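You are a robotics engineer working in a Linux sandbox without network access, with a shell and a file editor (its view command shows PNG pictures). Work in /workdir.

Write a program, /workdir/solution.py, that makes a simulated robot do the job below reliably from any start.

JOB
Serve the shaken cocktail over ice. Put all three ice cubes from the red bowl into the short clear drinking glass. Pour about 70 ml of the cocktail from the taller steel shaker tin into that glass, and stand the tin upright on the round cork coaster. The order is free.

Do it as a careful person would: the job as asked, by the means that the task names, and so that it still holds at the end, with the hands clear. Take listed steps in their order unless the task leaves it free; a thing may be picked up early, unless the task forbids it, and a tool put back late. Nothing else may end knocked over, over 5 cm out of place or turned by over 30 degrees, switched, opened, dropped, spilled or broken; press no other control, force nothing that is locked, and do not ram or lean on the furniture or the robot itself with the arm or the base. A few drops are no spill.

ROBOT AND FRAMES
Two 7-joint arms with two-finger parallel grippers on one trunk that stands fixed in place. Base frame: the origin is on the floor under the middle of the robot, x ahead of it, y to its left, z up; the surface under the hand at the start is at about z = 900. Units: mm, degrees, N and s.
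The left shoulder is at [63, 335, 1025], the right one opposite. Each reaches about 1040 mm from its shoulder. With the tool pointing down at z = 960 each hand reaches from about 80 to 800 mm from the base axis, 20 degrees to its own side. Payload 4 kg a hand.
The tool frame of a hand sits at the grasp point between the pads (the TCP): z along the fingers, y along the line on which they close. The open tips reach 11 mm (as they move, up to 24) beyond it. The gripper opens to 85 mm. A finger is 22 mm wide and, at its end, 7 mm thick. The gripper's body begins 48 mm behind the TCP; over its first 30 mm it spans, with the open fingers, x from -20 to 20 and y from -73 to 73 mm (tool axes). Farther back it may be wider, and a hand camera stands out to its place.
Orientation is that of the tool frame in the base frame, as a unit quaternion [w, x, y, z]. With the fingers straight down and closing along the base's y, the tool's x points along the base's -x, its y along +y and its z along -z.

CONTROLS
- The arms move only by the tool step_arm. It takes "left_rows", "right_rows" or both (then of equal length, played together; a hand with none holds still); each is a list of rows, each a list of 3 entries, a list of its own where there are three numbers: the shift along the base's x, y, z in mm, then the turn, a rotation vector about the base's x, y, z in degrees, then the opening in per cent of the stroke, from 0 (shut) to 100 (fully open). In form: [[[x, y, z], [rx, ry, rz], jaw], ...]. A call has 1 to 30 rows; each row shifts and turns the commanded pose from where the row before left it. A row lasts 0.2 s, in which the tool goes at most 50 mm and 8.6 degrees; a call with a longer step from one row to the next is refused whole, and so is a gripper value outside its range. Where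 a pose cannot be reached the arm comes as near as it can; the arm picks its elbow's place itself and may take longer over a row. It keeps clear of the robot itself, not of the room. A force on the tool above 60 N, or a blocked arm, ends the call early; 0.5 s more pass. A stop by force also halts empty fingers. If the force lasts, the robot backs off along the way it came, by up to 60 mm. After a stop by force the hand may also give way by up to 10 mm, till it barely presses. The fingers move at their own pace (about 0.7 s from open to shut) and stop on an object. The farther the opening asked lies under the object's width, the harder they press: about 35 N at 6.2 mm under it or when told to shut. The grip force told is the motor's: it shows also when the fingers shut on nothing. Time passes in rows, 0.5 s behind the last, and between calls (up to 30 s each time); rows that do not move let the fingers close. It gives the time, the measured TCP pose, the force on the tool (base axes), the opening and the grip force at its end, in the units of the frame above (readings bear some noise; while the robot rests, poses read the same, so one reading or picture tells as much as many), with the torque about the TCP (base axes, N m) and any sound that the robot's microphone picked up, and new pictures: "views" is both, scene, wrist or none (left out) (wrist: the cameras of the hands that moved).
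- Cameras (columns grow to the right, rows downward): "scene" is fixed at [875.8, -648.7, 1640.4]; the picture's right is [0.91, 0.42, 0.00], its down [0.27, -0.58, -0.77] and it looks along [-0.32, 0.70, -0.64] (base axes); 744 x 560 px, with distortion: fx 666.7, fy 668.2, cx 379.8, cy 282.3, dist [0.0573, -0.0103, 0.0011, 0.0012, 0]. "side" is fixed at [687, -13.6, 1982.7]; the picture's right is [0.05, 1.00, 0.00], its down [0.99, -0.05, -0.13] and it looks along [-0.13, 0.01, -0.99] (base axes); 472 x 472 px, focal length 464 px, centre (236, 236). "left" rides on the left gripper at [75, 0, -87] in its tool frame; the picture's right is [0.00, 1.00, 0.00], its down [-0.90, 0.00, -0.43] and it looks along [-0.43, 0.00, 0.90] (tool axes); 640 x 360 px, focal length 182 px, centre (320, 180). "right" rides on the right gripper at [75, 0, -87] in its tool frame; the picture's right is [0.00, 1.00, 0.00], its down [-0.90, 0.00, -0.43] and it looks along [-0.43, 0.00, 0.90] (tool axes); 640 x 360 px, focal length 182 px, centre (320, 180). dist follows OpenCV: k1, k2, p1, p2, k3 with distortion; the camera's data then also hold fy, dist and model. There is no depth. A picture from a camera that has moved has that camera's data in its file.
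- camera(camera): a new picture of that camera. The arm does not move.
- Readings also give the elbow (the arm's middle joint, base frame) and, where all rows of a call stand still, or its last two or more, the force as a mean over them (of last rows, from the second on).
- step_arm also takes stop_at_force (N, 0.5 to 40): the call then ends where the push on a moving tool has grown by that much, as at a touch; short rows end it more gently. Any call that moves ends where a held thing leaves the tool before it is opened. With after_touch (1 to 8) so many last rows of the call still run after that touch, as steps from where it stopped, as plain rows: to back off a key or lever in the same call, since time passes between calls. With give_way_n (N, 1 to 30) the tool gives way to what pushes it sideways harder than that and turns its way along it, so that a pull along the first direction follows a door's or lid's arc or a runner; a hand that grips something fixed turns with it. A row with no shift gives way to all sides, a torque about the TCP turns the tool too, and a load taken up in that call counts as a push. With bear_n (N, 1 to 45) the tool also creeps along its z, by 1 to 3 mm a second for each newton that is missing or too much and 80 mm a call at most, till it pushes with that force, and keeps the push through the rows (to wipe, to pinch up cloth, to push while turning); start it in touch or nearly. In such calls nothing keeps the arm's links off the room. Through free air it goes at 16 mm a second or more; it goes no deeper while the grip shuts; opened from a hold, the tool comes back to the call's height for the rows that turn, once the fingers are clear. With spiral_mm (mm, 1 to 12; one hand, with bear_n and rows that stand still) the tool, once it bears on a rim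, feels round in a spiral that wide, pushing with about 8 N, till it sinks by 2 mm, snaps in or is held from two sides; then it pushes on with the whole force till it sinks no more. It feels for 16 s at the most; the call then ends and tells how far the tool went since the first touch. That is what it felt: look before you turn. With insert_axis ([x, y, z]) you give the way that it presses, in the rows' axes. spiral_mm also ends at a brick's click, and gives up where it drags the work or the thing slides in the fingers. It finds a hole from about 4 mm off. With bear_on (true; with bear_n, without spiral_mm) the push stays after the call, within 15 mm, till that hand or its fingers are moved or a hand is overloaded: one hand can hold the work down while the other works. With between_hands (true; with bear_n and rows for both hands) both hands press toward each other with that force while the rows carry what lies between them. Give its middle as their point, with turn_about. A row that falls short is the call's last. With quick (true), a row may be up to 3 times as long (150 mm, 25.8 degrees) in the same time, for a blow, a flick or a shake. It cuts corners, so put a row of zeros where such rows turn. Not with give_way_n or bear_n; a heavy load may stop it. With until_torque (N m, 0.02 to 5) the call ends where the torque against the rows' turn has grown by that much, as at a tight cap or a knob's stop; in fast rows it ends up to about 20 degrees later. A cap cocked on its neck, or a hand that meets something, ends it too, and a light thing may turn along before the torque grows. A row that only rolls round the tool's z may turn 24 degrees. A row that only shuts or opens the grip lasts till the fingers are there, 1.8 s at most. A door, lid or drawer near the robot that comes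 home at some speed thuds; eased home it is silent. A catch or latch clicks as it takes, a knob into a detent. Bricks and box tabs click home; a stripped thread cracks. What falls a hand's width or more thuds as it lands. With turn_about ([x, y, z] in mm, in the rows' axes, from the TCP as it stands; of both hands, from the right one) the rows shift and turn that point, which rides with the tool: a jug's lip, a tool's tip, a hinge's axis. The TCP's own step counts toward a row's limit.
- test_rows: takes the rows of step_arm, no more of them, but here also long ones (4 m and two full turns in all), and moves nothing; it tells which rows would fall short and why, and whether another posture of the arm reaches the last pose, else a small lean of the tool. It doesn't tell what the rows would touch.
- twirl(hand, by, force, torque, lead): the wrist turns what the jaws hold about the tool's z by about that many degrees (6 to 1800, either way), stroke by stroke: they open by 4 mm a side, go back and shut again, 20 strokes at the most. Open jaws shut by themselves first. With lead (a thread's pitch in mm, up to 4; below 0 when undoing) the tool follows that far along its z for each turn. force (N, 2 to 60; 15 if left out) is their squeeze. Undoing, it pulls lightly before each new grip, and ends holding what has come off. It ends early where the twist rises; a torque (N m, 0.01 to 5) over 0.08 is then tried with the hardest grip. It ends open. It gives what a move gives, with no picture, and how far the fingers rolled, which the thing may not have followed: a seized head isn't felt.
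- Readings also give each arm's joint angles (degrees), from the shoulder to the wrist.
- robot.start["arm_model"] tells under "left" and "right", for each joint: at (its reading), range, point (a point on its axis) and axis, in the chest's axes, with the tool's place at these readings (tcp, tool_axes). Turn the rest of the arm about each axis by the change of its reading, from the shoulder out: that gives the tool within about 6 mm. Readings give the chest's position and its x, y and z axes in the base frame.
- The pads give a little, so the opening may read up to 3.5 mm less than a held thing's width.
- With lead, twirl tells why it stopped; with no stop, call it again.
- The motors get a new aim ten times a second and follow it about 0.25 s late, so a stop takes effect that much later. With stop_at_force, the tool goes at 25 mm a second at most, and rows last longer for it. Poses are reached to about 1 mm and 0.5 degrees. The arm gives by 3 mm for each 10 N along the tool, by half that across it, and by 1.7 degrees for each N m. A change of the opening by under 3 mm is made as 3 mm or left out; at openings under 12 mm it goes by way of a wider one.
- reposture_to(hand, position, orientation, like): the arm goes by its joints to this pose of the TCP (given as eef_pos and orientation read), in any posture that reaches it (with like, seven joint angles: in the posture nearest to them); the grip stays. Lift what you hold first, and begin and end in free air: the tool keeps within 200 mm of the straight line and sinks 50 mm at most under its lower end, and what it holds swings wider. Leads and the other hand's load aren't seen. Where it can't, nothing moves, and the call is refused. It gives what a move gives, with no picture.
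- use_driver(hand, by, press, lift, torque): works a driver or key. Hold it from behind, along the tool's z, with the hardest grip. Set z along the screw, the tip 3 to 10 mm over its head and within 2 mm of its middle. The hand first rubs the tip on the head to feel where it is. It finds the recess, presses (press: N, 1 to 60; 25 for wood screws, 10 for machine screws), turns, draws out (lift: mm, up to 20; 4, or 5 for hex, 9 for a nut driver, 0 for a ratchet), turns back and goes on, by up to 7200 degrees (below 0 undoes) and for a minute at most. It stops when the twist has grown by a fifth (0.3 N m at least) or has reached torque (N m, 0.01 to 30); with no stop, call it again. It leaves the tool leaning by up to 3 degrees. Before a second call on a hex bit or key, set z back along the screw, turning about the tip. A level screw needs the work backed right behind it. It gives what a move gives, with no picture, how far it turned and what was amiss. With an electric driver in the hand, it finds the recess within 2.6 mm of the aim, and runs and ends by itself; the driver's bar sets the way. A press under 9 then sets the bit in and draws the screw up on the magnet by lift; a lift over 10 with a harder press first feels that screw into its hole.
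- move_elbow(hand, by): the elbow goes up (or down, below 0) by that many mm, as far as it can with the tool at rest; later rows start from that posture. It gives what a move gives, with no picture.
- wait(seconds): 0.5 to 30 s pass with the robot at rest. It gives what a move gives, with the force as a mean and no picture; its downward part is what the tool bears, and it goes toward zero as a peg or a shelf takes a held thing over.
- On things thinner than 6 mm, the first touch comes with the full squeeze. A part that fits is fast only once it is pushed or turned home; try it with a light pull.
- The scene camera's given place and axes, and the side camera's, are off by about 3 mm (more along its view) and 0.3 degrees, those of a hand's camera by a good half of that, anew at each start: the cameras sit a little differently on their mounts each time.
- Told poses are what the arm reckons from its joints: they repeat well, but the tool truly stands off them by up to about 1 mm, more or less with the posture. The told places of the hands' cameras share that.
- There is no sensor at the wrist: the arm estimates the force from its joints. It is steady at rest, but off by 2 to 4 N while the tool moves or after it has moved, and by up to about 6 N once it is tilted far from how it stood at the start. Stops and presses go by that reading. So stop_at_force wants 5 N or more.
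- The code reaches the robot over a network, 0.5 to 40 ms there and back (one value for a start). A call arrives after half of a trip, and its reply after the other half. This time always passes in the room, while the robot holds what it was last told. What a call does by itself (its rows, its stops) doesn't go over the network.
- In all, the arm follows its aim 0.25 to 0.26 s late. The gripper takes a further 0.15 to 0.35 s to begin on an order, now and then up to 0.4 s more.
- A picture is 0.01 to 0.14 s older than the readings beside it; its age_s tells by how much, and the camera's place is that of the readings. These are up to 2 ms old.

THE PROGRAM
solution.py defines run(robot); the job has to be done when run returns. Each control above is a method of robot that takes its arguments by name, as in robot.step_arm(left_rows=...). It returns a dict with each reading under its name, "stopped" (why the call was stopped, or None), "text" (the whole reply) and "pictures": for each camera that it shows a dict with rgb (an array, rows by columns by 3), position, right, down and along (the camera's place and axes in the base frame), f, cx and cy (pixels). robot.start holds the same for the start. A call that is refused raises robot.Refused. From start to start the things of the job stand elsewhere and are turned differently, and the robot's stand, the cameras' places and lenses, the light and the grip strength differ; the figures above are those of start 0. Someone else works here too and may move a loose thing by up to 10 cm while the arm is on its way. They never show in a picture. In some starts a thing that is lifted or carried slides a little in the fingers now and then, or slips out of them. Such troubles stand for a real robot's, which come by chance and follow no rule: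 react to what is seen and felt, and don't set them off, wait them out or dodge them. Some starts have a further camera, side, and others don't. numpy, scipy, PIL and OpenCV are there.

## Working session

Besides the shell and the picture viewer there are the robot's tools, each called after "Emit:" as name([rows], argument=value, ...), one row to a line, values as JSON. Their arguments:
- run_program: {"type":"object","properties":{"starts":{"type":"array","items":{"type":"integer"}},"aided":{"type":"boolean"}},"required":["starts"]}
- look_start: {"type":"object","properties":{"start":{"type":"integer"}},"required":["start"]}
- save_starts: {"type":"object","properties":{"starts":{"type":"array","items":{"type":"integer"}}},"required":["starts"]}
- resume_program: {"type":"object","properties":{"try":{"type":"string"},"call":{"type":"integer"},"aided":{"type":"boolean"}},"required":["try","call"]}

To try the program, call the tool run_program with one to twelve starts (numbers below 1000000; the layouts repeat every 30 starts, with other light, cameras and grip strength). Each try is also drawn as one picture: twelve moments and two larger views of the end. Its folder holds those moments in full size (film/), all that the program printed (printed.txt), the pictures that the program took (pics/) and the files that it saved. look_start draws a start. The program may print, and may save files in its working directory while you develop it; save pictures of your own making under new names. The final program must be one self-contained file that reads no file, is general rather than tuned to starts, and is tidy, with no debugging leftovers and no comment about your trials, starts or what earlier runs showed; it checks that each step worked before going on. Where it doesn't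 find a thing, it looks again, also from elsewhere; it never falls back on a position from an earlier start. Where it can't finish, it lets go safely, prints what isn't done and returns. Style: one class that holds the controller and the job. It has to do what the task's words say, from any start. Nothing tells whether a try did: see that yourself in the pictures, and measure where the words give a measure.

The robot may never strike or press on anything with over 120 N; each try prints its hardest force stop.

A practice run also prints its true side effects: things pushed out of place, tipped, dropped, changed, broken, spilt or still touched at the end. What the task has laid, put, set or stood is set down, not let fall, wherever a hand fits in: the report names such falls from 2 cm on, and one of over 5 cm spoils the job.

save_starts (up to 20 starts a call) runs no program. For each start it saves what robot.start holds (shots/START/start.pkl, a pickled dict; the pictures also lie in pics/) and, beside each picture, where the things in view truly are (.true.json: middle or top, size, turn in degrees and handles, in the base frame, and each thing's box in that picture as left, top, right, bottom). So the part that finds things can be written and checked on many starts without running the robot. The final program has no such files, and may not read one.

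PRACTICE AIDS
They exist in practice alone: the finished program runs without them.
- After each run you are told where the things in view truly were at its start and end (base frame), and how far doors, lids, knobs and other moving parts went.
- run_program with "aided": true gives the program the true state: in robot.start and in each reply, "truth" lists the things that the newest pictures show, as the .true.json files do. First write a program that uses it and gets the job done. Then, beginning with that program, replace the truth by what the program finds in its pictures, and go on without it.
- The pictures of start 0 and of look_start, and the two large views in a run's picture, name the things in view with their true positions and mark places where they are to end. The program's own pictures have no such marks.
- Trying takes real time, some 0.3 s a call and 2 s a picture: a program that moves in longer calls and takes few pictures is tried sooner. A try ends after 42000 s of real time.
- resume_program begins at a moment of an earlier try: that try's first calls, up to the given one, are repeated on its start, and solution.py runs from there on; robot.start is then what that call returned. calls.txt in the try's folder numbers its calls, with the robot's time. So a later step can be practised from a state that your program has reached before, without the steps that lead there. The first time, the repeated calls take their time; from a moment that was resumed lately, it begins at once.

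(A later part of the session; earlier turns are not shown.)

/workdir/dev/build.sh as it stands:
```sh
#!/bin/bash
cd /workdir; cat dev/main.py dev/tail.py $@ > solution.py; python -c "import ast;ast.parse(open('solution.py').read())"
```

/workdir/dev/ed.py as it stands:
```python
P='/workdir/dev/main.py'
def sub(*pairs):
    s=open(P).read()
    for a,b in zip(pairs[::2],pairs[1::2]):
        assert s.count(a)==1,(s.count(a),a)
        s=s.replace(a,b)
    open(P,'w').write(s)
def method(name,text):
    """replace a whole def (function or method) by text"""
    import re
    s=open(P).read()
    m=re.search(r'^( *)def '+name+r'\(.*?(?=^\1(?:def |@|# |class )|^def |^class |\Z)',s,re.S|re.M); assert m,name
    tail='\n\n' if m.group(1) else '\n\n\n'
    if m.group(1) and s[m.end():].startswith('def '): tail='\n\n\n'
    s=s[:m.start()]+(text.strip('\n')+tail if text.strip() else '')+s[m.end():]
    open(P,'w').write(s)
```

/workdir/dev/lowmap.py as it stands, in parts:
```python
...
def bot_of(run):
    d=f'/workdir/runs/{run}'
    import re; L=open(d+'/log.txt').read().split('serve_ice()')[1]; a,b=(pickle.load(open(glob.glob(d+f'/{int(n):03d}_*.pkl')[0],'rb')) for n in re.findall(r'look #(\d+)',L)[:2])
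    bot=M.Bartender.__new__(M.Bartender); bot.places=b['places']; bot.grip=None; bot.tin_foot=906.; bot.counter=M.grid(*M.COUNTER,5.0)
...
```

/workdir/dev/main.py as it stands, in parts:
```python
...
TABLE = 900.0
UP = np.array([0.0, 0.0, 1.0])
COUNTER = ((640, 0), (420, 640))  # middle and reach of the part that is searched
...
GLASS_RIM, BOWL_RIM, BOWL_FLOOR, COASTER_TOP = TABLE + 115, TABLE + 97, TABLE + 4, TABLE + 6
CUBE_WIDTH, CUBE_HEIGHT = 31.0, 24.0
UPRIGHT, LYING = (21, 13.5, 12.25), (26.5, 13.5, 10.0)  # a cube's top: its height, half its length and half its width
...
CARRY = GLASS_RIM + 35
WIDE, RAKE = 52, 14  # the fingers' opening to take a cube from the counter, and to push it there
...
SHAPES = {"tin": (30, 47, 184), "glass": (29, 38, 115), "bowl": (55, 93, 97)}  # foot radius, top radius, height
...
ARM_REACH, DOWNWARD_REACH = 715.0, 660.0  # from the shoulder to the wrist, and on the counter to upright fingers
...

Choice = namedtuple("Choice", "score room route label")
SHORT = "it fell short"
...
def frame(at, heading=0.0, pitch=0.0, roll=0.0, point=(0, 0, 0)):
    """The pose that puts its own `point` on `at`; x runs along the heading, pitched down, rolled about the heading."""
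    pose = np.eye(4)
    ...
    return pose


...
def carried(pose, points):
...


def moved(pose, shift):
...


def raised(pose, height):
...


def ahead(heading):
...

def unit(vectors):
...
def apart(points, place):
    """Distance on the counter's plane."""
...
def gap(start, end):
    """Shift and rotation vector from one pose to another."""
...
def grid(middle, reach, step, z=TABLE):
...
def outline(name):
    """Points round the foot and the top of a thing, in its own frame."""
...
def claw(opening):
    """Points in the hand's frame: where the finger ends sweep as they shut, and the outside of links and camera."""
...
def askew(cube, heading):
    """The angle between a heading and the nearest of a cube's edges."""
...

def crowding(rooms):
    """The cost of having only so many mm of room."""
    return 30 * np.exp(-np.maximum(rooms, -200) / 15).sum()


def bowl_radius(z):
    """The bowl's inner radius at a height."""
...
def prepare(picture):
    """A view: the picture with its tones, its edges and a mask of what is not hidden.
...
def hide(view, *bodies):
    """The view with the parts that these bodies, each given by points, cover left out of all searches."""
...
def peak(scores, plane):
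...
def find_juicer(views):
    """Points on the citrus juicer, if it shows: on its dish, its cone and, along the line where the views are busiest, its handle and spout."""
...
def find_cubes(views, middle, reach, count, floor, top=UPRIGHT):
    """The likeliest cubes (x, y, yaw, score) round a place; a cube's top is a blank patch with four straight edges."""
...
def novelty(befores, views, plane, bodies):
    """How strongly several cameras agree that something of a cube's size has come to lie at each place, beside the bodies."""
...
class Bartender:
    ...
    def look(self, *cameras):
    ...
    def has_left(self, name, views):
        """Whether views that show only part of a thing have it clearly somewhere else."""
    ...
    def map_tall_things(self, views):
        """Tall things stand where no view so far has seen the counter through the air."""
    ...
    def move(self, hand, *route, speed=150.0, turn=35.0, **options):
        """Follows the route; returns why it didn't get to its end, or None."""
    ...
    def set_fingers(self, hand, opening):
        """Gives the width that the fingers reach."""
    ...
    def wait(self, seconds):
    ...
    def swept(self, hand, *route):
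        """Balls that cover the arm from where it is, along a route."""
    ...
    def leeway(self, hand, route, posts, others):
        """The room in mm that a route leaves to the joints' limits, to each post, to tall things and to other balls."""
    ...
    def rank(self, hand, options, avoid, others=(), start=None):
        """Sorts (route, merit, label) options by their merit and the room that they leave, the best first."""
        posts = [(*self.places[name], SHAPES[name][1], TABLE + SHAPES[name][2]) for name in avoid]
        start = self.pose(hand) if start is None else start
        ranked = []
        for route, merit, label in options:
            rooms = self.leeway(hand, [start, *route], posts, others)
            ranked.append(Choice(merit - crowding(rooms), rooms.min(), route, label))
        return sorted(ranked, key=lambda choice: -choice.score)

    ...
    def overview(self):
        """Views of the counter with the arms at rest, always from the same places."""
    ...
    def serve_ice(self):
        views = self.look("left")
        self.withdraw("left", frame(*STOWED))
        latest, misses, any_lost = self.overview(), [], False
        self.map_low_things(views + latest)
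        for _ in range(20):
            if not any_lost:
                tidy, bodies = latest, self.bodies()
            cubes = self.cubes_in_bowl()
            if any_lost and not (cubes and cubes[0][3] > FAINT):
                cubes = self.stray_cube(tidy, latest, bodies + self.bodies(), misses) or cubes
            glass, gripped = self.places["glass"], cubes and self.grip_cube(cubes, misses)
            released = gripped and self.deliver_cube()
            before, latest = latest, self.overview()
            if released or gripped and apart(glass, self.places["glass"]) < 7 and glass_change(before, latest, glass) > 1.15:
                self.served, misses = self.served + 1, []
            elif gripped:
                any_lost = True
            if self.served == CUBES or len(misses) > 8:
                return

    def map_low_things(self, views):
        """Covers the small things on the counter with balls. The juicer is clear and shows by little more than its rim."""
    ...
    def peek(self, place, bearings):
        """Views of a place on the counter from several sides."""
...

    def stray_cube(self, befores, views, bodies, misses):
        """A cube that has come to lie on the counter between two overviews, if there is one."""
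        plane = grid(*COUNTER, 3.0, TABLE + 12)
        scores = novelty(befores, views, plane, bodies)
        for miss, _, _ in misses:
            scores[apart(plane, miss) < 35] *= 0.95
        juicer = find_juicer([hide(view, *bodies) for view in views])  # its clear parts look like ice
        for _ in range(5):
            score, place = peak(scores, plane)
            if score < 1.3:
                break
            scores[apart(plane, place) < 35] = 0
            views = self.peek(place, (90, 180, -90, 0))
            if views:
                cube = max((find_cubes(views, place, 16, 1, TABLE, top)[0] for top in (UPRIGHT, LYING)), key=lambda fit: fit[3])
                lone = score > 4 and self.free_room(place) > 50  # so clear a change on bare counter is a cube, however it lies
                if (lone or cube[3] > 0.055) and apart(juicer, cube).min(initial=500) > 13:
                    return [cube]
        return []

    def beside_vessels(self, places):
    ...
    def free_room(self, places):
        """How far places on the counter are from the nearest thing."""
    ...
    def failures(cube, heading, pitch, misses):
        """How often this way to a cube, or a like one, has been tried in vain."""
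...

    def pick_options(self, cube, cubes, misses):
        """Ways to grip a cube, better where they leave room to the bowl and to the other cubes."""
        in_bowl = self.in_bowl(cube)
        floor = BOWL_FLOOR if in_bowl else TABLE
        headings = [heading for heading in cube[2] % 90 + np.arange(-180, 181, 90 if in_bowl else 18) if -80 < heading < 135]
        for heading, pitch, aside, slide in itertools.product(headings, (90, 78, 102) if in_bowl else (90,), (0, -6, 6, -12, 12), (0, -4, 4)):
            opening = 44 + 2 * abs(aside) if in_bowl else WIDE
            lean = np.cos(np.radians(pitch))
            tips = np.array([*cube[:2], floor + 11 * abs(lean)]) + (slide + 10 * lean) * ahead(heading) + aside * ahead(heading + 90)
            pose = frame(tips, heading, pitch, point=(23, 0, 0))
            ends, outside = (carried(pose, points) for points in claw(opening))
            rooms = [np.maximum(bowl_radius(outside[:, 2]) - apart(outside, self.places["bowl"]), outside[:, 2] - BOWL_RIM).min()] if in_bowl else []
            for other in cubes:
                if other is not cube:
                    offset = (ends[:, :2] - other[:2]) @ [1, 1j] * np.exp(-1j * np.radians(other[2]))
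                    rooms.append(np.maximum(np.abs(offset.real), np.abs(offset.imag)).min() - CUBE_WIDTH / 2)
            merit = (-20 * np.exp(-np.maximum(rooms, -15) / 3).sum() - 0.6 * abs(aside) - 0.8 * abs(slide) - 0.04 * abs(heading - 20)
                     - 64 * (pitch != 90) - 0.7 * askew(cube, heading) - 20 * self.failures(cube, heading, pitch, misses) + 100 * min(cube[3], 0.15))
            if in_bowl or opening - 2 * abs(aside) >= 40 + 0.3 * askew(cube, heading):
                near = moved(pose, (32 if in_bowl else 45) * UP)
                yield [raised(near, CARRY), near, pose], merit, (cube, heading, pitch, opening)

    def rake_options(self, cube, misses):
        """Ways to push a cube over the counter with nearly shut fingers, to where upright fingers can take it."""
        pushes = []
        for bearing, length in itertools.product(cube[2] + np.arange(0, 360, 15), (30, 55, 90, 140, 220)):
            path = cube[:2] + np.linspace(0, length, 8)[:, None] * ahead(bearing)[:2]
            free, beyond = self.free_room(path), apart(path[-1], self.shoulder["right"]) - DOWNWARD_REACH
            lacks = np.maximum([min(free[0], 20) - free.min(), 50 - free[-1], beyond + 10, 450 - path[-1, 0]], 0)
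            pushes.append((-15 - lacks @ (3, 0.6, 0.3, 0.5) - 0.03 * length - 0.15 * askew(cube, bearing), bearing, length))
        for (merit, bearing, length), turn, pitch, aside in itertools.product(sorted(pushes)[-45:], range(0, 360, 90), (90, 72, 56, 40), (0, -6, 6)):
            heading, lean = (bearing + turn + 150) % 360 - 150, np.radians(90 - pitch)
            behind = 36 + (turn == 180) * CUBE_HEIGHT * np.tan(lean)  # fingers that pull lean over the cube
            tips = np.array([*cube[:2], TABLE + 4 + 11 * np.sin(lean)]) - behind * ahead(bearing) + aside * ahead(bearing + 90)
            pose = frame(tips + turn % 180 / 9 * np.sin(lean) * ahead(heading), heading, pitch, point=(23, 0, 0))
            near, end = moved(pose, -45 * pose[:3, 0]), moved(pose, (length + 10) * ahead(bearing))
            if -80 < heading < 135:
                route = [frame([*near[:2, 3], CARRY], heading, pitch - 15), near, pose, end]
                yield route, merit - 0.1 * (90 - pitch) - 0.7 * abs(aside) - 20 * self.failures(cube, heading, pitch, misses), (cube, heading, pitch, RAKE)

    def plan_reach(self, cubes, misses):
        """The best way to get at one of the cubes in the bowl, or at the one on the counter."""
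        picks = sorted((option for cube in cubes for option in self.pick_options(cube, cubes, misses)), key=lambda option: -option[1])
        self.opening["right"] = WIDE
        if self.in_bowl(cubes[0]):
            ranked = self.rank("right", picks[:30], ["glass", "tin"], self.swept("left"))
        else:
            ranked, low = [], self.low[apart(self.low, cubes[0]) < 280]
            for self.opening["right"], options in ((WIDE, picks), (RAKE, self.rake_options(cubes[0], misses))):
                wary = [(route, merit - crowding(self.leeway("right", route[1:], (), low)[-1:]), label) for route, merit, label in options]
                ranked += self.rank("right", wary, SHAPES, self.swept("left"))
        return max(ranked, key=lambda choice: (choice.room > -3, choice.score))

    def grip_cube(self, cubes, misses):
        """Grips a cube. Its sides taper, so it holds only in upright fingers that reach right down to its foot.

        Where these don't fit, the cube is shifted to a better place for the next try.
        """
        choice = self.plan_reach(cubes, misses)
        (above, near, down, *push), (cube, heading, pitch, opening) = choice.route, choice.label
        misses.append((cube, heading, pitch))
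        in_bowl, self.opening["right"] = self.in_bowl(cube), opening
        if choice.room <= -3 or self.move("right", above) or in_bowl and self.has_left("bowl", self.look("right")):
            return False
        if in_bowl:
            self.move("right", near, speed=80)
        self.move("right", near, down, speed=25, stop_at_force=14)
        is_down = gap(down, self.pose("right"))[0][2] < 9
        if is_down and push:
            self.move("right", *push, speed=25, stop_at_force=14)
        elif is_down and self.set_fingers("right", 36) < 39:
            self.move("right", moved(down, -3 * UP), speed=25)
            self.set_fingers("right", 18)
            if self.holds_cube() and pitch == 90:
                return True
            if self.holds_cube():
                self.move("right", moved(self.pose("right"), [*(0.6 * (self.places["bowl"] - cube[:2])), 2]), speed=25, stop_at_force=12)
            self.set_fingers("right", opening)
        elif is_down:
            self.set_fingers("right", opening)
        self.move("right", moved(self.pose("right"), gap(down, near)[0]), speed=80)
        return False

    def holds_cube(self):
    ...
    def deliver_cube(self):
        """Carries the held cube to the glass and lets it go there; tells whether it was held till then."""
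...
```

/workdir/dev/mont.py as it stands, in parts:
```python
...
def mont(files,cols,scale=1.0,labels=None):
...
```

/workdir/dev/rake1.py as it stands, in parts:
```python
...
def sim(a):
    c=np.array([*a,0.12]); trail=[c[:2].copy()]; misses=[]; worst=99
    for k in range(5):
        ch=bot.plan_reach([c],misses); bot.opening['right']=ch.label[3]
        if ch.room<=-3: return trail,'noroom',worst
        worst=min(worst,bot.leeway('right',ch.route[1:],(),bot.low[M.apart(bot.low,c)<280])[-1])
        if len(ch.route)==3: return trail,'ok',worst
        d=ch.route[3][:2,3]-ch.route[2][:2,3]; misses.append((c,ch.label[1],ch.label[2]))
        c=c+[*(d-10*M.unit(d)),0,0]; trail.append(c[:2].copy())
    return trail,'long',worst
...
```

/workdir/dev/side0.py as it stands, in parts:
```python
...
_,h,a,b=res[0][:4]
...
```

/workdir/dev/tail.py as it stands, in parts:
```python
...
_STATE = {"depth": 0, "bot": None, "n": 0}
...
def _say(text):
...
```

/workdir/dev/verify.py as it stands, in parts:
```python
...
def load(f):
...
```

View /workdir/runs/042_start949279/film.png

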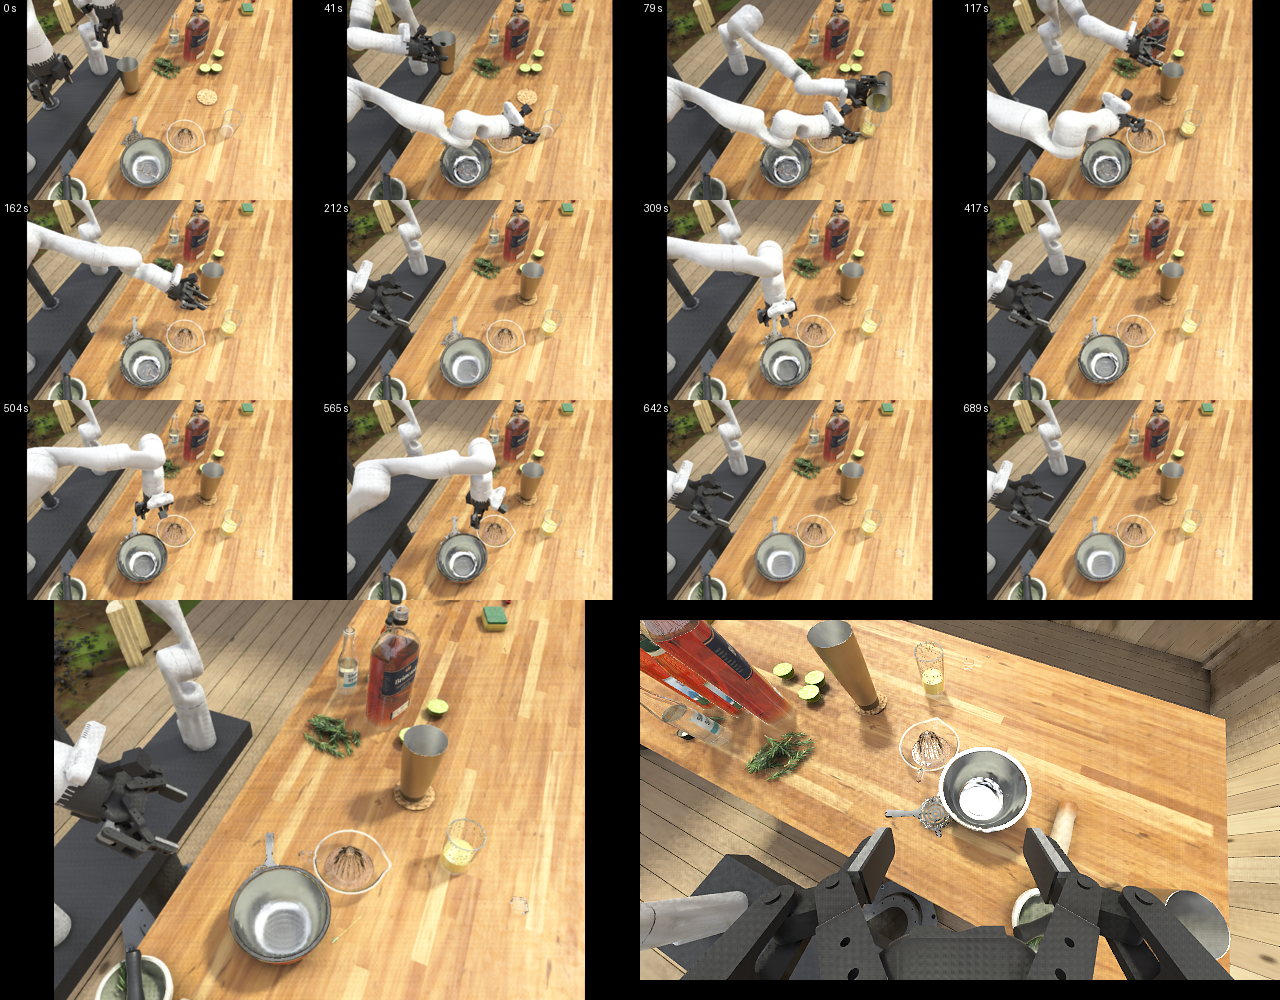

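```bash
cd /workdir; cp view/a.png view/b.png; ls runs/042_start949279/pics | grep png | sed 's/.png//' | tr '\n' ' ' | cut -c400-1900; echo; sed -n '165,285p' runs/042_start949279/calls.txt | grep -v test_rows | awk '{printf "%s:%s:%s ",$1,$2,$4}'
```

```text
_right 146_right 149_right 160_right 163_right 173_scene 174_side 175_left 176_right 179_right 182_right 185_right 188_right 199_right 201_right 212_scene 213_side 214_left 215_right 218_right 221_right 224_right 227_right 242_scene 243_side 244_left 245_right 248_right 251_right 254_right 275_right 278_right 291_scene 292_side 293_left 294_right 297_right 300_right 303_right 306_right 309_right 313_right 316_right 319_right 322_right 325_right 348_right 351_right 355_right 360_right 363_right 366_right 379_scene 380_side 381_left 382_right 385_right 388_right 391_right 394_right 397_right 400_right 403_right 406_right 410_right 413_right 416_right 419_right 422_right 445_right 448_right 451_right 454_right 457_right 461_right 465_right 467_right 480_scene 481_side 482_left 483_right 486_right 489_right 492_right 495_right 498_right 501_right 505_right 508_right 512_right 515_right 518_right 521_right 525_right 528_right 531_right 534_right 537_right 552_right 565_scene 566_side 567_left 568_right 571_right 574_right 577_right 580_right 583_right 586_right 589_right 592_right 596_right 611_right 614_right 618_right 622_right 625_right 637_scene 638_side 639_left 640_right 643_right 646_right 649_right 652_right 655_right 659_right 662_right 665_right 668_right 691_right 694_right 697_right 701_right 704_right 707_right 710_right 713_right 715_right 727_scene 728_side 729_left 730_right 733_right 736_right 739_right 742_right 745_right 748_right 751_right 754_right 758_right 76

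165:182.2:step_arm 166:184.3:step_arm 167:185.6:step_arm 168:186.3:step_arm 169:188.0:step_arm 170:189.7:step_arm 173:193.3:step_arm 174:193.3:camera 175:194.9:step_arm 176:194.9:camera 177:197.6:step_arm 178:198.9:step_arm 179:200.0:step_arm 180:201.6:step_arm 181:203.3:step_arm 182:207.4:step_arm 183:209.1:step_arm 184:211.9:reposture_to 185:211.9:camera 186:212.0:camera 187:212.0:camera 188:212.1:camera 190:214.3:step_arm 191:214.3:camera 193:217.7:step_arm 194:217.7:camera 196:220.9:step_arm 197:220.9:camera 198:223.1:step_arm 199:223.1:camera 200:224.9:step_arm 201:227.1:step_arm 202:228.6:step_arm 203:229.3:step_arm 204:230.8:step_arm 205:232.7:step_arm 208:236.2:step_arm 209:237.2:step_arm 210:240.5:step_arm 211:242.4:step_arm 212:243.8:reposture_to 213:243.8:camera 214:243.9:camera 215:243.9:camera 216:243.9:camera 218:246.3:step_arm 219:246.3:camera 221:249.5:step_arm 222:249.5:camera 224:252.7:step_arm 225:252.7:camera 244:257.6:step_arm 245:257.6:camera 247:259.1:step_arm 248:259.2:camera 250:266.1:step_arm 251:272.2:step_arm 252:278.7:step_arm 253:282.6:step_arm 254:283.7:step_arm 255:285.4:step_arm 256:289.3:step_arm 257:291.4:step_arm 258:292.8:reposture_to 259:292.8:camera 260:292.9:camera 261:292.9:camera 262:293.0:camera 264:295.9:step_arm 265:295.9:camera 267:298.1:step_arm 268:298.1:camera 270:299.5:step_arm 271:299.5:camera 273:304.0:step_arm 274:304.0:camera 276:305.7:step_arm 277:305.7:camera 279:308.6:step_arm 280:308.6:camera 282:310.7:step_arm 283:310.7:camera 285:313.5:step_arm 
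```

View /workdir/view/b.png

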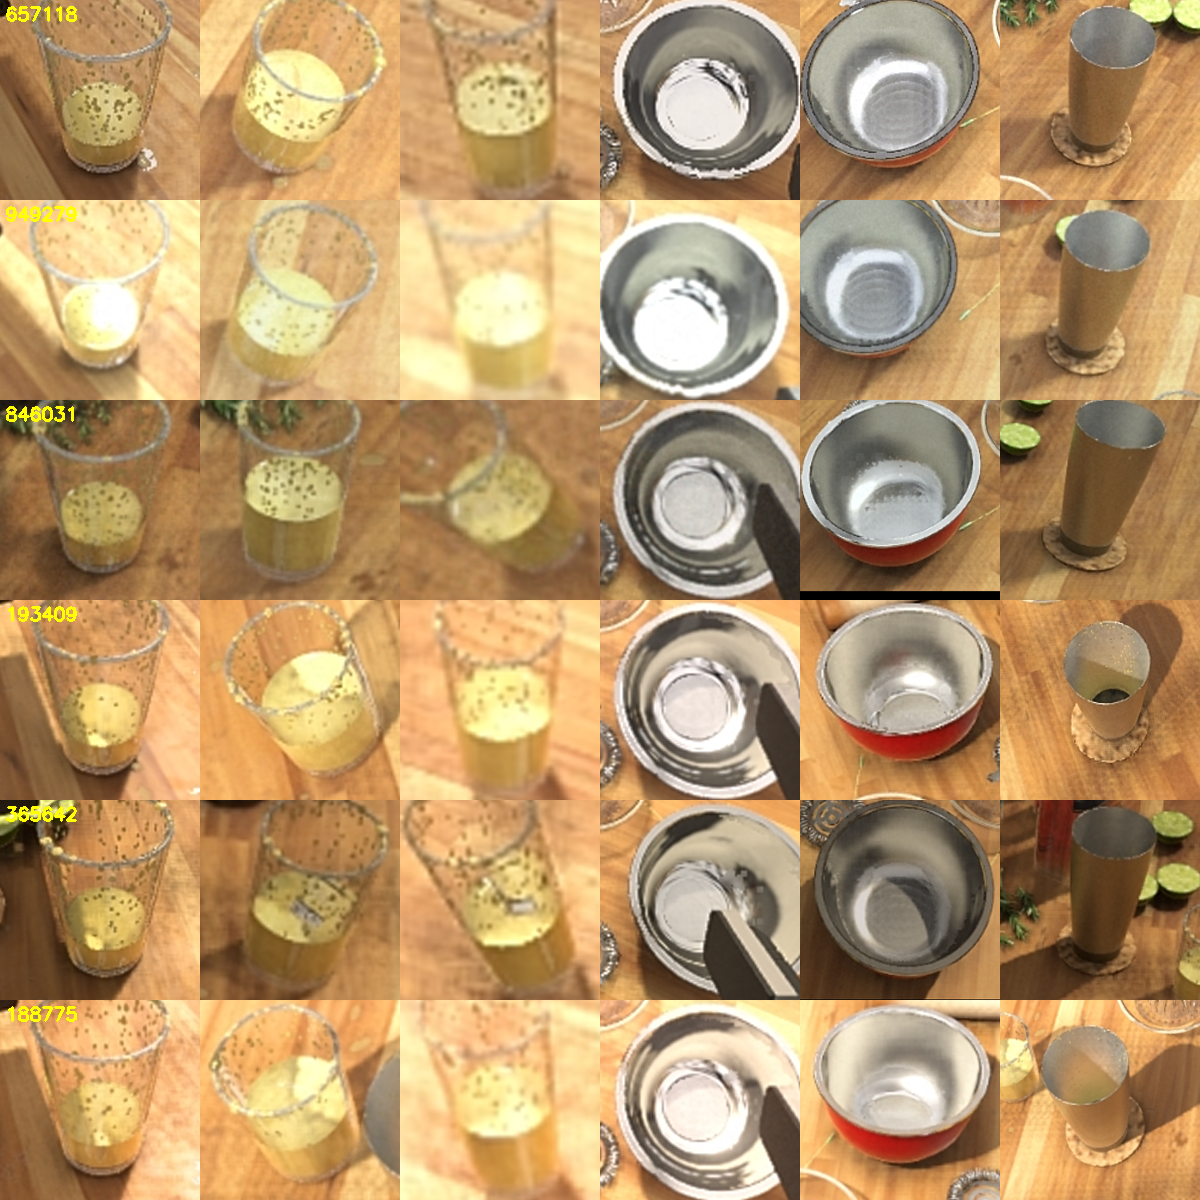

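```bash
cd /workdir; cat > dev/seq.py <<'E'
import sys,cv2,numpy as np,json; sys.path.insert(0,'/workdir/dev')
from mont import mont
d='/workdir/runs/'+sys.argv[1]+'/pics/'; ims=[]
for n in sys.argv[2:]:
    i=cv2.imread(d+n+'.png')
    if 'scene' in n: i=i[200:560,200:744]
    if 'side' in n: i=cv2.resize(i[150:450,100:400],(360,360))
    ims.append(i)
    j=json.load(open(d+n+'.json')); print(n,j['position'])
cv2.imwrite('/workdir/view/a.png',mont(ims,3,0.8,sys.argv[2:]))
E
python dev/seq.py 042_start949279 212_scene 242_scene 291_scene 213_side 243_side 292_side 275_right 278_right 379_scene
```

```text
212_scene [795.1, -477.0, 1771.8]
242_scene [795.1, -477.0, 1771.8]
291_scene [795.1, -477.0, 1771.8]
213_side [587.2, 157.5, 1981.7]
243_side [587.2, 157.5, 1981.7]
292_side [587.2, 157.5, 1981.7]
275_right [715.6, 44.9, 1120.8]
278_right [811.0, -48.1, 1120.9]
379_scene [795.1, -477.0, 1771.8]
```

View /workdir/view/a.png

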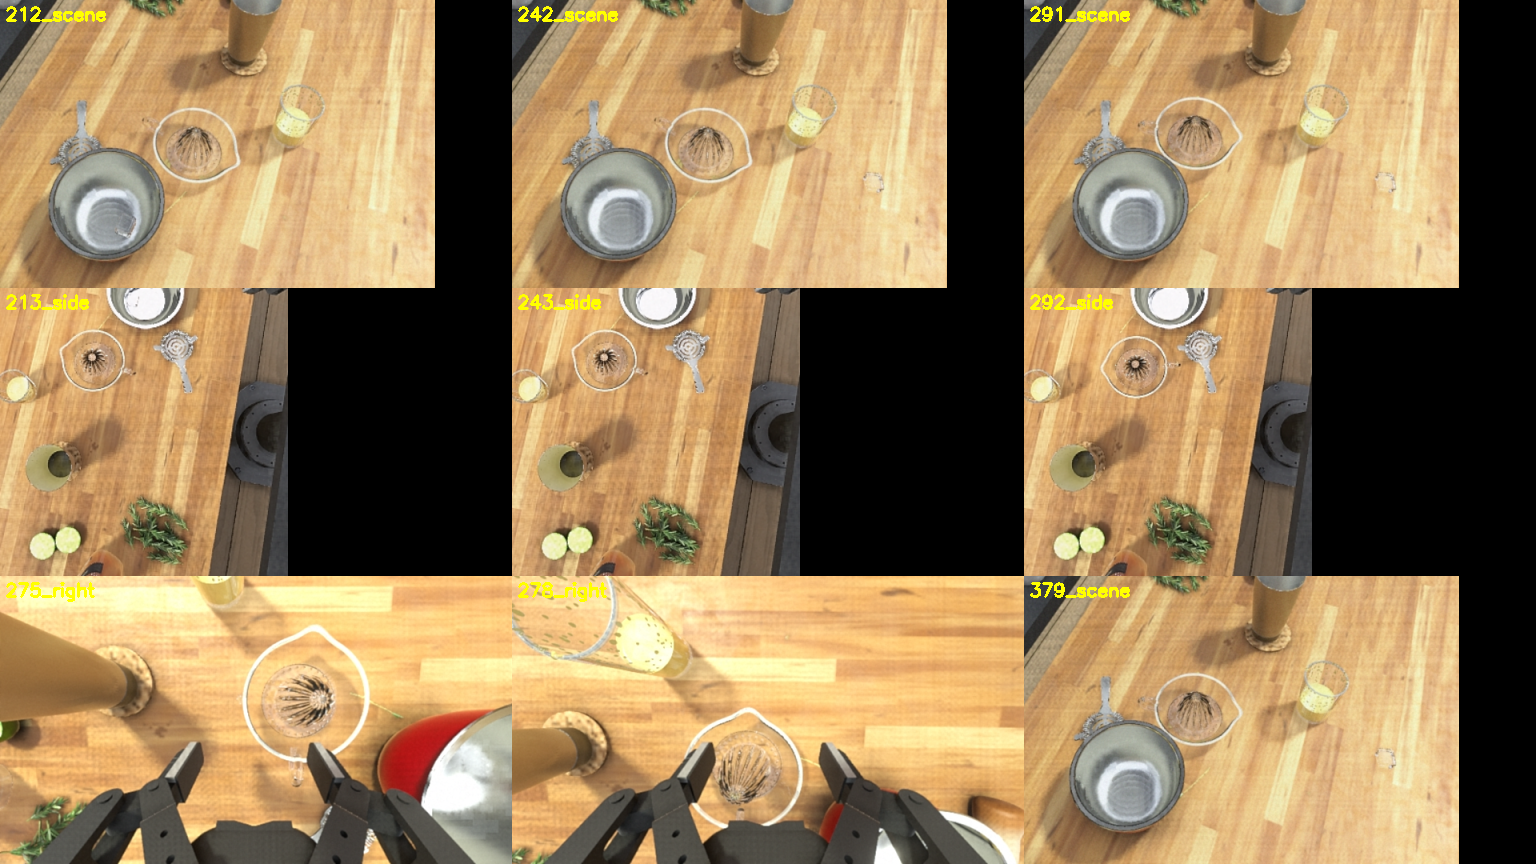

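```bash
cd /workdir; cat > dev/replay949.py <<'E'
import sys,glob,json,cv2,numpy as np; sys.path.insert(0,'/workdir/dev')
import main as M; from main import *; from mont import mont
np.set_printoptions(suppress=True,precision=2)
D='/workdir/runs/042_start949279/pics/'
def load(n):
    f=glob.glob(D+f'{n:03d}_*.png')[0]
    j=json.load(open(f[:-4]+'.json')); v={k:(np.array(x,float) if isinstance(x,list) else x) for k,x in j.items()}
    v['rgb']=cv2.imread(f)[...,::-1].copy(); return M.prepare(v)
over=lambda n:[load(n+k) for k in range(4)]
P={'tin':[749,241],'glass':[878,89],'bowl':[628,-197]}
bodies=[outline(k)+[*P[k],TABLE] for k in P]
if __name__=='__main__':
  tidy=over(212); plane=grid(*COUNTER,3.0,TABLE+12)
  for n in (134,173,212,242,291,379,480):
    V=over(n); J=find_juicer([hide(v,*bodies) for v in V]); c=J[:38,:2].mean(0); print(n,'juicer',c,'line',np.degrees(np.arctan2(*(J[-1,:2]-c)[::-1])).round())
    if n>212:
        s=novelty(tidy,V,plane,bodies)
        for _ in range(5):
            sc,p=peak(s,plane); s[apart(plane,p)<35]=0; print('   ',round(float(sc),2),p,round(apart(J,p).min()))
  V=[load(275),load(278)]; print([find_cubes(V,np.array([811,-48]),16,1,TABLE,t) for t in (UPRIGHT,LYING)])
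E
python dev/replay949.py; python dev/seq.py 042_start949279 000_scene 134_scene 173_scene 212_scene 242_scene 245_right >/dev/null
```

```text
134 juicer [720.92 -17.69] line 176.0
173 juicer [720.92 -17.69] line 176.0
212 juicer [720.92 -17.69] line 176.0
242 juicer [720.92 -17.69] line 176.0
    4.77 [1012.   30.] 198
    1.62 [811.  45.] 47
    1.58 [ 550. -348.] 304
    1.54 [517. 426.] 422
    1.42 [646. 138.] 106
291 juicer [672.92  -9.69] line 16.0
    4.98 [595. -30.] 13
    4.9 [640.  21.] 1
    4.8 [1012.   30.] 242
    3.99 [727. -96.] 38
    3.93 [748.  12.] 11
379 juicer [672.92  -9.69] line 16.0
    5.09 [1027.   36.] 258
    4.94 [595. -30.] 13
    4.87 [640.  21.] 1
    3.98 [727. -96.] 38
    3.81 [ 565. -156.] 114
480 juicer [672.92  -9.69] line 16.0
    4.86 [640.  21.] 1
    4.57 [598. -27.] 9
    4.31 [ 514. -171.] 144
    4.22 [ 481. -228.] 209
    4.21 [1012.   33.] 242
[[array([820.  , -59.  ,  45.  ,   0.01])], [array([816.  , -60.  , 135.  ,   0.01])]]
```

View /workdir/view/a.png

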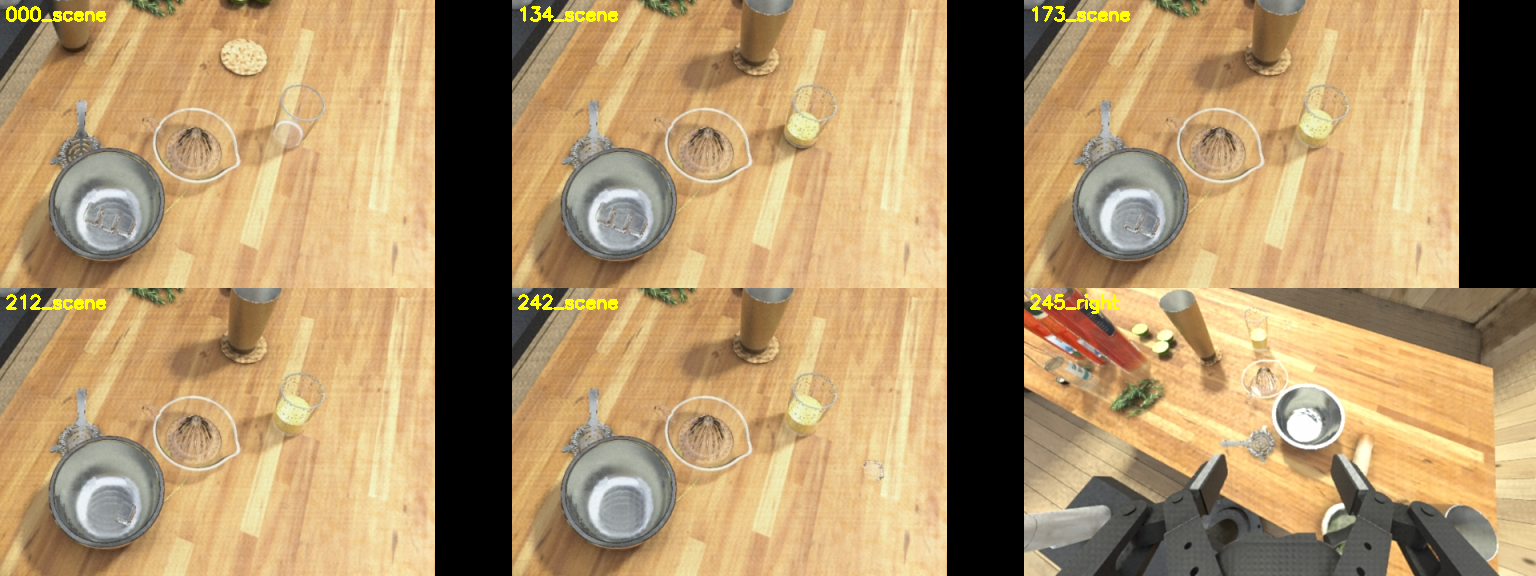

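```bash
cd /workdir; python - <<'E'
import sys; sys.path.insert(0,'dev')
from ed import *
method('stray_cube','''
    def stray_cube(self, befores, views, bodies, misses):
        """A cube that has come to lie on the counter between two overviews, if there is one."""
        plane = grid(*COUNTER, 3.0, TABLE + 12)
        scores = novelty(befores, views, plane, bodies)
        for miss, _, _ in misses:
            scores[apart(plane, miss) < 35] *= 0.95
        juicer = find_juicer([hide(view, *bodies) for view in views])  # its clear parts look like ice
        for _ in range(5):
            score, place = peak(scores, plane)
            if score < 1.3:
                break
            scores[apart(plane, place) < 35] = 0
            close = self.peek(place, (90, 180, -90, 0)) or views[:1]
            cube = max((find_cubes(close, place, 16, 1, TABLE, top)[0] for top in (UPRIGHT, LYING)), key=lambda fit: fit[3])
            lone = score > 3 and self.free_room(place) > 60  # so clear a change on bare counter is a cube, however it lies
            if (lone or cube[3] > np.interp(score, (1.3, 3), (0.16, 0.055))) and apart(juicer, cube).min(initial=500) > 13:
                return [cube]
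        return []
''')
method('pick_options','''
    def pick_options(self, cube, cubes, misses):
        """Ways to grip a cube, better where they leave room to the bowl and to the other cubes; slanting fingers only shift it."""
        in_bowl = self.in_bowl(cube)
        floor = BOWL_FLOOR if in_bowl else TABLE
        for heading, pitch, aside, slide in itertools.product(bearings_round(cube, 90 if in_bowl else 18), (90, 78, 102) if in_bowl else (90,),
                                                              (0, -6, 6, -12, 12), (0, -4, 4)):
            opening = 44 + 2 * abs(aside) if in_bowl else WIDE
            pose = astride(np.array([*cube[:2], floor]) + slide * ahead(heading) + aside * ahead(heading + 90), heading, pitch)
            ends, outside = (carried(pose, points) for points in claw(opening))
            rooms = [np.maximum(bowl_radius(outside[:, 2]) - apart(outside, self.places["bowl"]), outside[:, 2] - BOWL_RIM).min()] if in_bowl else []
            for other in cubes:
                if other is not cube:
                    offset = (ends[:, :2] - other[:2]) @ [1, 1j] * np.exp(-1j * np.radians(other[2]))
                    rooms.append(np.maximum(np.abs(offset.real), np.abs(offset.imag)).min() - CUBE_WIDTH / 2)
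            merit = (-20 * np.exp(-np.maximum(rooms, -15) / 3).sum() - 0.6 * abs(aside) - 0.8 * abs(slide) - 0.04 * abs(heading - 20)
                     - 64 * (pitch != 90) - 0.7 * askew(cube, heading) - 20 * self.failures(cube, heading, pitch, misses) + 100 * min(cube[3], 0.15))
            if in_bowl or opening - 2 * abs(aside) >= 40 + 0.3 * askew(cube, heading):
                near = moved(pose, (32 if in_bowl else 45) * UP)
                shifted = [] if pitch == 90 else [moved(pose, [*(0.6 * (self.places["bowl"] - cube[:2])), 2])]
                yield [raised(near, CARRY), near, pose, *shifted], merit, (cube, heading, pitch, opening)
''')
method('rake_options','''
    def shifts(self, cube):
        """The best straight ways (merit, bearing, length) for a cube over the counter, to where upright fingers can take it."""
        ways = []
        for bearing, length in itertools.product(cube[2] + np.arange(0, 360, 15), (30, 55, 90, 140, 220)):
            path = cube[:2] + np.linspace(0, length, 8)[:, None] * ahead(bearing)[:2]
            free, beyond = self.free_room(path), apart(path[-1], self.shoulder["right"]) - DOWNWARD_REACH
            lacks = np.maximum([min(free[0], 20) - free.min(), 50 - free[-1], beyond + 10, 450 - path[-1, 0]], 0)
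            ways.append((-15 - lacks @ (3, 0.6, 0.3, 0.5) - 0.03 * length, bearing, length))
        return sorted(ways)[-45:]

    def rake_options(self, cube, misses):
        """Ways to push a cube over the counter with nearly shut fingers."""
        for (merit, bearing, length), turn, pitch, aside in itertools.product(self.shifts(cube), range(0, 360, 90), (90, 72, 56, 40), (0, -6, 6)):
            heading, lean = (bearing + turn + 150) % 360 - 150, np.radians(90 - pitch)
            behind = 36 + (turn == 180) * CUBE_HEIGHT * np.tan(lean)  # fingers that pull lean over the cube
            tips = np.array([*cube[:2], TABLE + 4 + 11 * np.sin(lean)]) - behind * ahead(bearing) + aside * ahead(bearing + 90)
            pose = frame(tips + turn % 180 / 9 * np.sin(lean) * ahead(heading), heading, pitch, point=(23, 0, 0))
            merit -= 0.1 * (90 - pitch) + 0.7 * abs(aside) + 0.15 * askew(cube, bearing) + 20 * self.failures(cube, heading, pitch, misses)
            if -80 < heading < 135:
                yield [*swoop(pose, heading, pitch), moved(pose, (length + 10) * ahead(bearing))], merit, (cube, heading, pitch, RAKE)

    def drag_options(self, cube, misses):
        """Ways to grip a cube with slanting fingers, which reach farther, and to drag it over the counter."""
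        grips = []
        for heading, pitch, short, opening in itertools.product(bearings_round(cube, 9), (56, 44, 34, 25), (0, 9), (WIDE, 68)):
            pose = astride(np.array([*cube[:2], TABLE + 2]) - short * ahead(heading), heading, pitch)
            merit = -0.1 * (90 - pitch) - 0.8 * short - 0.3 * askew(cube, heading) - 8 * (opening == WIDE)
            grips.append((swoop(pose, heading, pitch), merit - 20 * self.failures(cube, heading, pitch, misses), (cube, heading, pitch, opening)))
        for grip, (merit, bearing, length) in itertools.product(self.rank_low(grips)[:6], self.shifts(cube)):
            yield [*grip.route, moved(grip.route[-1], length * ahead(bearing) + 2 * UP)], merit + grip.merit, grip.label

    def rank_low(self, options):
        """Ranks ways to a cube on the counter, minding the low things too."""
        ranked, left_arm = [], self.swept("left")
        for route, merit, label in options:
            self.opening["right"], low = label[3], self.low[apart(self.low, label[0]) < 330]
            choice, = self.rank("right", [(route, merit, label)], SHAPES, left_arm)
            ranked.append(choice._replace(score=choice.score - crowding(self.leeway("right", route[1:], (), low)[-1:])))
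        return sorted(ranked, key=lambda choice: (choice.room <= -3, -choice.score))
''')
method('plan_reach','''
    def plan_reach(self, cubes, misses):
        """The best way to get at one of the cubes in the bowl, or at the one on the counter."""
        picks = sorted((option for cube in cubes for option in self.pick_options(cube, cubes, misses)), key=lambda option: -option[1])
        if not self.in_bowl(cubes[0]):
            return self.rank_low([*picks, *self.rake_options(cubes[0], misses), *self.drag_options(cubes[0], misses)])[0]
        self.opening["right"] = WIDE
        return max(self.rank("right", picks[:30], ["glass", "tin"], self.swept("left")), key=lambda choice: (choice.room > -3, choice.score))
''')
method('grip_cube','''
    def grip_cube(self, cubes, misses):
        """Grips a cube. Its sides taper, so it holds only in upright fingers that reach right down to its foot.

        Where these don't fit, the cube is shifted to a better place for the next try.
        """
        choice = self.plan_reach(cubes, misses)
        (above, near, down, *shifted), (cube, heading, pitch, opening) = choice.route, choice.label
        misses.append((cube, heading, pitch))
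        in_bowl, self.opening["right"] = self.in_bowl(cube), opening
        if choice.room <= -3 or self.move("right", above) or in_bowl and self.has_left("bowl", self.look("right")):
            return False
        if in_bowl:
            self.move("right", near, speed=80)
        self.move("right", near, down, speed=25, stop_at_force=14)
        if gap(down, self.pose("right"))[0][2] < 9 and (opening == RAKE or self.pinch(down)):
            if not shifted:
                return True
            self.move("right", *shifted, speed=25, stop_at_force=14)
        self.set_fingers("right", opening)
        self.move("right", moved(self.pose("right"), gap(down, near)[0]), speed=80)
        return False

    def pinch(self, down):
        """Shuts the fingers on a cube, following the floor as their ends sweep; tells whether they hold it."""
        if self.set_fingers("right", 36) < 39:
            self.move("right", moved(down, -3 * UP), speed=25)
            self.set_fingers("right", 18)
        return self.holds_cube()
''')
sub('''def crowding(rooms):''','''def bearings_round(cube, step):
    """The headings that the right hand can take, in steps from one of a cube's edges."""
    return [heading for heading in cube[2] % 90 + np.arange(-180, 181, step) if -80 < heading < 135]


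def astride(foot, heading, pitch):
    """The pose in which the fingers, once shut, end on the floor on both sides of a cube."""
    lean = np.cos(np.radians(pitch))
    return frame(foot + 11 * abs(lean) * UP + 10 * lean * ahead(heading), heading, pitch, point=(23, 0, 0))


def swoop(pose, heading, pitch):
    """A route down to a pose on the counter, its last part along the fingers."""
    near = moved(pose, -45 * pose[:3, 0])
    return [frame([*near[:2, 3], CARRY], heading, pitch - 15), near, pose]


def crowding(rooms):''',
'Choice = namedtuple("Choice", "score room route label")','Choice = namedtuple("Choice", "score merit room route label")',
'Choice(merit - crowding(rooms), rooms.min(), route, label)','Choice(merit - crowding(rooms), merit, rooms.min(), route, label)')
s=open(P).read().replace('bearings_round','headings_round'); open(P,'w').write(s)
E
cat dev/lowmap.py | head -30; cat >> dev/replay949.py <<'E'
  V=[load(275),load(278)]; print('false',[find_cubes(V,np.array([811,45]),16,1,TABLE,t) for t in (UPRIGHT,LYING)])
  for n,p in ((242,(1012,30)),(379,(1027,36)),(480,(1012,33))):
    for k in (0,1,3): print(n,k,[find_cubes([load(n+k)],np.array(p),16,1,TABLE,t) for t in (UPRIGHT,LYING)])
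E
python dev/replay949.py | tail -10; nproc
```

```text
import sys,pickle,cv2,numpy as np,glob
sys.path.insert(0,'/workdir/dev')
import main as M
from mont import mont
def bot_of(run):
    d=f'/workdir/runs/{run}'
    import re; L=open(d+'/log.txt').read().split('serve_ice()')[1]; a,b=(pickle.load(open(glob.glob(d+f'/{int(n):03d}_*.pkl')[0],'rb')) for n in re.findall(r'look #(\d+)',L)[:2])
    bot=M.Bartender.__new__(M.Bartender); bot.places=b['places']; bot.grip=None; bot.tin_foot=906.; bot.counter=M.grid(*M.COUNTER,5.0)
    bot.readings=b['readings']; bot.opening={'left':85,'right':85}; bot.tall=np.zeros((0,2))
    bot.shoulder={"left":np.array([63,335,1025.]),"right":np.array([63,-335,1025.])}
    views=[M.prepare(p) for s in (a,b) for p in s['pictures'].values()]
    bot.map_low_things(views); return bot,views,b
def canvas(bot,b,z=935.):
    v=M.prepare(b['pictures'].get('side',b['pictures']['scene'])); pl=M.grid((640,-50),(330,400),1.5,z)
    im=np.ascontiguousarray(M.sample(v,v['rgb'],pl)[0][...,::-1])
    px=lambda p:(int((p[1]-pl[0,0,1])/1.5),int((p[0]-pl[0,0,0])/1.5))
    for p in bot.low: cv2.circle(im,px(p),2,(255,0,0),-1)
    return im,px
if __name__=='__main__':
    ims=[]
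    for run in sys.argv[1:]:
        bot,views,b=bot_of(run); im,px=canvas(bot,b); ims.append(np.ascontiguousarray(im[::-1,::-1]))
    cv2.imwrite('/workdir/view/a.png',mont(ims,3,1,sys.argv[1:]))
false [[array([797.  ,  42.  ,  37.5 ,   0.08])], [array([797.  ,  40.  ,  37.5 ,   0.11])]]
242 0 [[array([1012.  ,   28.  ,  105.  ,    0.23])], [array([1008. ,   24. ,  105. ,    0.2])]]
242 1 [[array([1007.  ,   29.  ,   15.  ,    0.36])], [array([1007.  ,   30.  ,  105.  ,    0.29])]]
242 3 [[array([997.  ,  27.  , 120.  ,   0.11])], [array([1014.  ,   43.  ,   45.  ,    0.07])]]
379 0 [[array([1013.  ,   29.  ,  112.5 ,    0.17])], [array([1015. ,   26. ,  105. ,    0.1])]]
379 1 [[array([1012.  ,   31.  ,   15.  ,    0.28])], [array([1012.  ,   31.  ,   97.5 ,    0.18])]]
379 3 [[array([1016.  ,   38.  ,   60.  ,    0.05])], [array([1012.  ,   41.  ,   37.5 ,    0.06])]]
480 0 [[array([1012.  ,   28.  ,  105.  ,    0.22])], [array([1008. ,   24. ,  105. ,    0.2])]]
480 1 [[array([1007.  ,   29.  ,   15.  ,    0.36])], [array([1007.  ,   30.  ,  105.  ,    0.29])]]
480 3 [[array([997.  ,  28.  , 112.5 ,   0.08])], [array([1005.  ,   31.  ,   52.5 ,    0.06])]]
2
```

```bash
cd /workdir; sed -i 's/c=c+\[\*(d-10\*M.unit(d)),0,0\]/c=c+[*(d-10*(ch.label[3]==M.RAKE)*M.unit(d)),0,0]/' dev/rake1.py; cat > dev/plan949.py <<'E'
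import sys,time; sys.path.insert(0,'/workdir/dev')
from replay949 import *; import lowmap
def show(bot,c,n=3):
    misses=[]
    for k in range(n):
        t=time.process_time(); ch=bot.plan_reach([c],misses); bot.opening['right']=ch.label[3]
        low=bot.leeway('right',ch.route[1:],(),bot.low)[-1]; d=ch.route[-1][:2,3]-ch.route[2][:2,3]
        print(c[:2],f'score {ch.score:.0f} room {ch.room:.0f} low {low:.0f}',ch.label[1:],'shift',d,f'cpu {time.process_time()-t:.1f}',bot.leeway('right',ch.route,[(*bot.places[n], SHAPES[n][1], TABLE + SHAPES[n][2]) for n in SHAPES],()).round())
        misses.append((c,ch.label[1],ch.label[2]))
        if len(ch.route)==3: break
        c=c+[*(d-10*(ch.label[3]==RAKE)*unit(d)),0,0]
bot,_,_=lowmap.bot_of('040_start116'); show(bot,np.array([639,-66,22.5,.1])); print()
bot,_,_=lowmap.bot_of('039_start116'); show(bot,np.array([672,63,142.5,.2])); print()
bot.places={k:np.array(v,float) for k,v in P.items()}; bot.map_low_things(over(134)+over(212)[3:]); show(bot,np.array([1012,28,105,.2]),4); print(bot.free_room(np.array([1012,30.])))
E
python dev/plan949.py
```

```text
[639. -66.] score -82 room 1 low -0 (np.float64(58.5), 90, 52) shift [0. 0.] cpu 2.2 [ 36. 368. 253. 100.   1. 500.]

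[672.  63.] score -100 room 37 low -12 (np.float64(79.5), 56, 68) shift [-89.23 -11.75] cpu 2.1 [105. 340. 208.  37.  37. 500.]
[582.77  51.25] score -20 room 8 low 35 (np.float64(-37.5), 90, 52) shift [0. 0.] cpu 2.1 [ 30. 319. 259.   8.  82. 500.]

[1012.   28.] score -156 room 10 low 19 (np.float64(33.0), 25, 68) shift [ -56.94 -212.5 ] cpu 2.2 [ 18. 452. 205.  17.  10. 500.]
[ 955.06 -184.5 ] score -73 room 50 low 38 (np.float64(24.0), 44, 68) shift [-110.   -190.53] cpu 2.2 [ 50. 457. 358. 189.  73. 500.]
[ 845.06 -375.03] score -29 room 91 low 32 (np.float64(15.0), 56, 68) shift [-155.56 -155.56] cpu 2.2 [108. 449. 514. 375.  91. 500.]
[ 689.5  -530.59] score -8 room 11 low 45 (np.float64(15.0), 90, 52) shift [0. 0.] cpu 2.3 [ 23. 531. 658. 545. 173. 500.]
[108.41]
```

```bash
cd /workdir; cat > dev/resume_ice.py <<'E'


import glob, json
def _load(f):
    j = json.load(open(f[:-4] + ".json")); v = {k: (np.array(x, float) if isinstance(x, list) else x) for k, x in j.items()}
    v["rgb"] = cv2.imread(f)[..., ::-1].copy(); return prepare(v)
class _Proxy:
    def __init__(self, robot):
        self._r = robot; model = pickle.load(open("/workdir/shots/0/start.pkl", "rb"))
        self.start = {**model, **robot.start, "pictures": model["pictures"]}
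    def __getattr__(self, n): return getattr(self._r, n)
def run(robot):
    bot = _STATE["bot"] = Bartender(_Proxy(robot)); bot.wait(0.5)
    pics = lambda *ns: [_load(glob.glob(f"/workdir/runs/{CASE['run']}/pics/{n:03d}_*.png")[0]) for n in ns]
    bot.places = {k: np.array(v, float) for k, v in CASE["places"].items()}; bot.tin_foot, bot.served = COASTER_TOP, 2
    bot.map_tall_things(pics(*CASE["tall"]))
    tidy, bodies, misses = pics(*CASE["tidy"]), bot.bodies(), []
    bot.map_low_things(pics(*CASE["low"])); _say("serve_ice()")
    latest = bot.overview()
    for _ in range(6):
        cubes = bot.stray_cube(tidy, latest, bodies, misses)
        if not cubes: break
        released = bot.grip_cube(cubes, misses) and bot.deliver_cube()
        latest = bot.overview()
        if released: print("served"); break
E
cat > dev/case.py <<'E'
CASE = dict(run="042_start949279", places={'tin':[749,241],'glass':[879,91],'bowl':[628,-197],'coaster':[749,241]}, tidy=(212,213,214,215), low=(134,135,136,137), tall=(134,135,136,137))
E
ls runs/042_start949279/pics | grep -E "^13[0-7].*png"; dev/build.sh dev/resume_ice.py dev/case.py
```

```text
134_scene.png
135_side.png
136_left.png
137_right.png
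```

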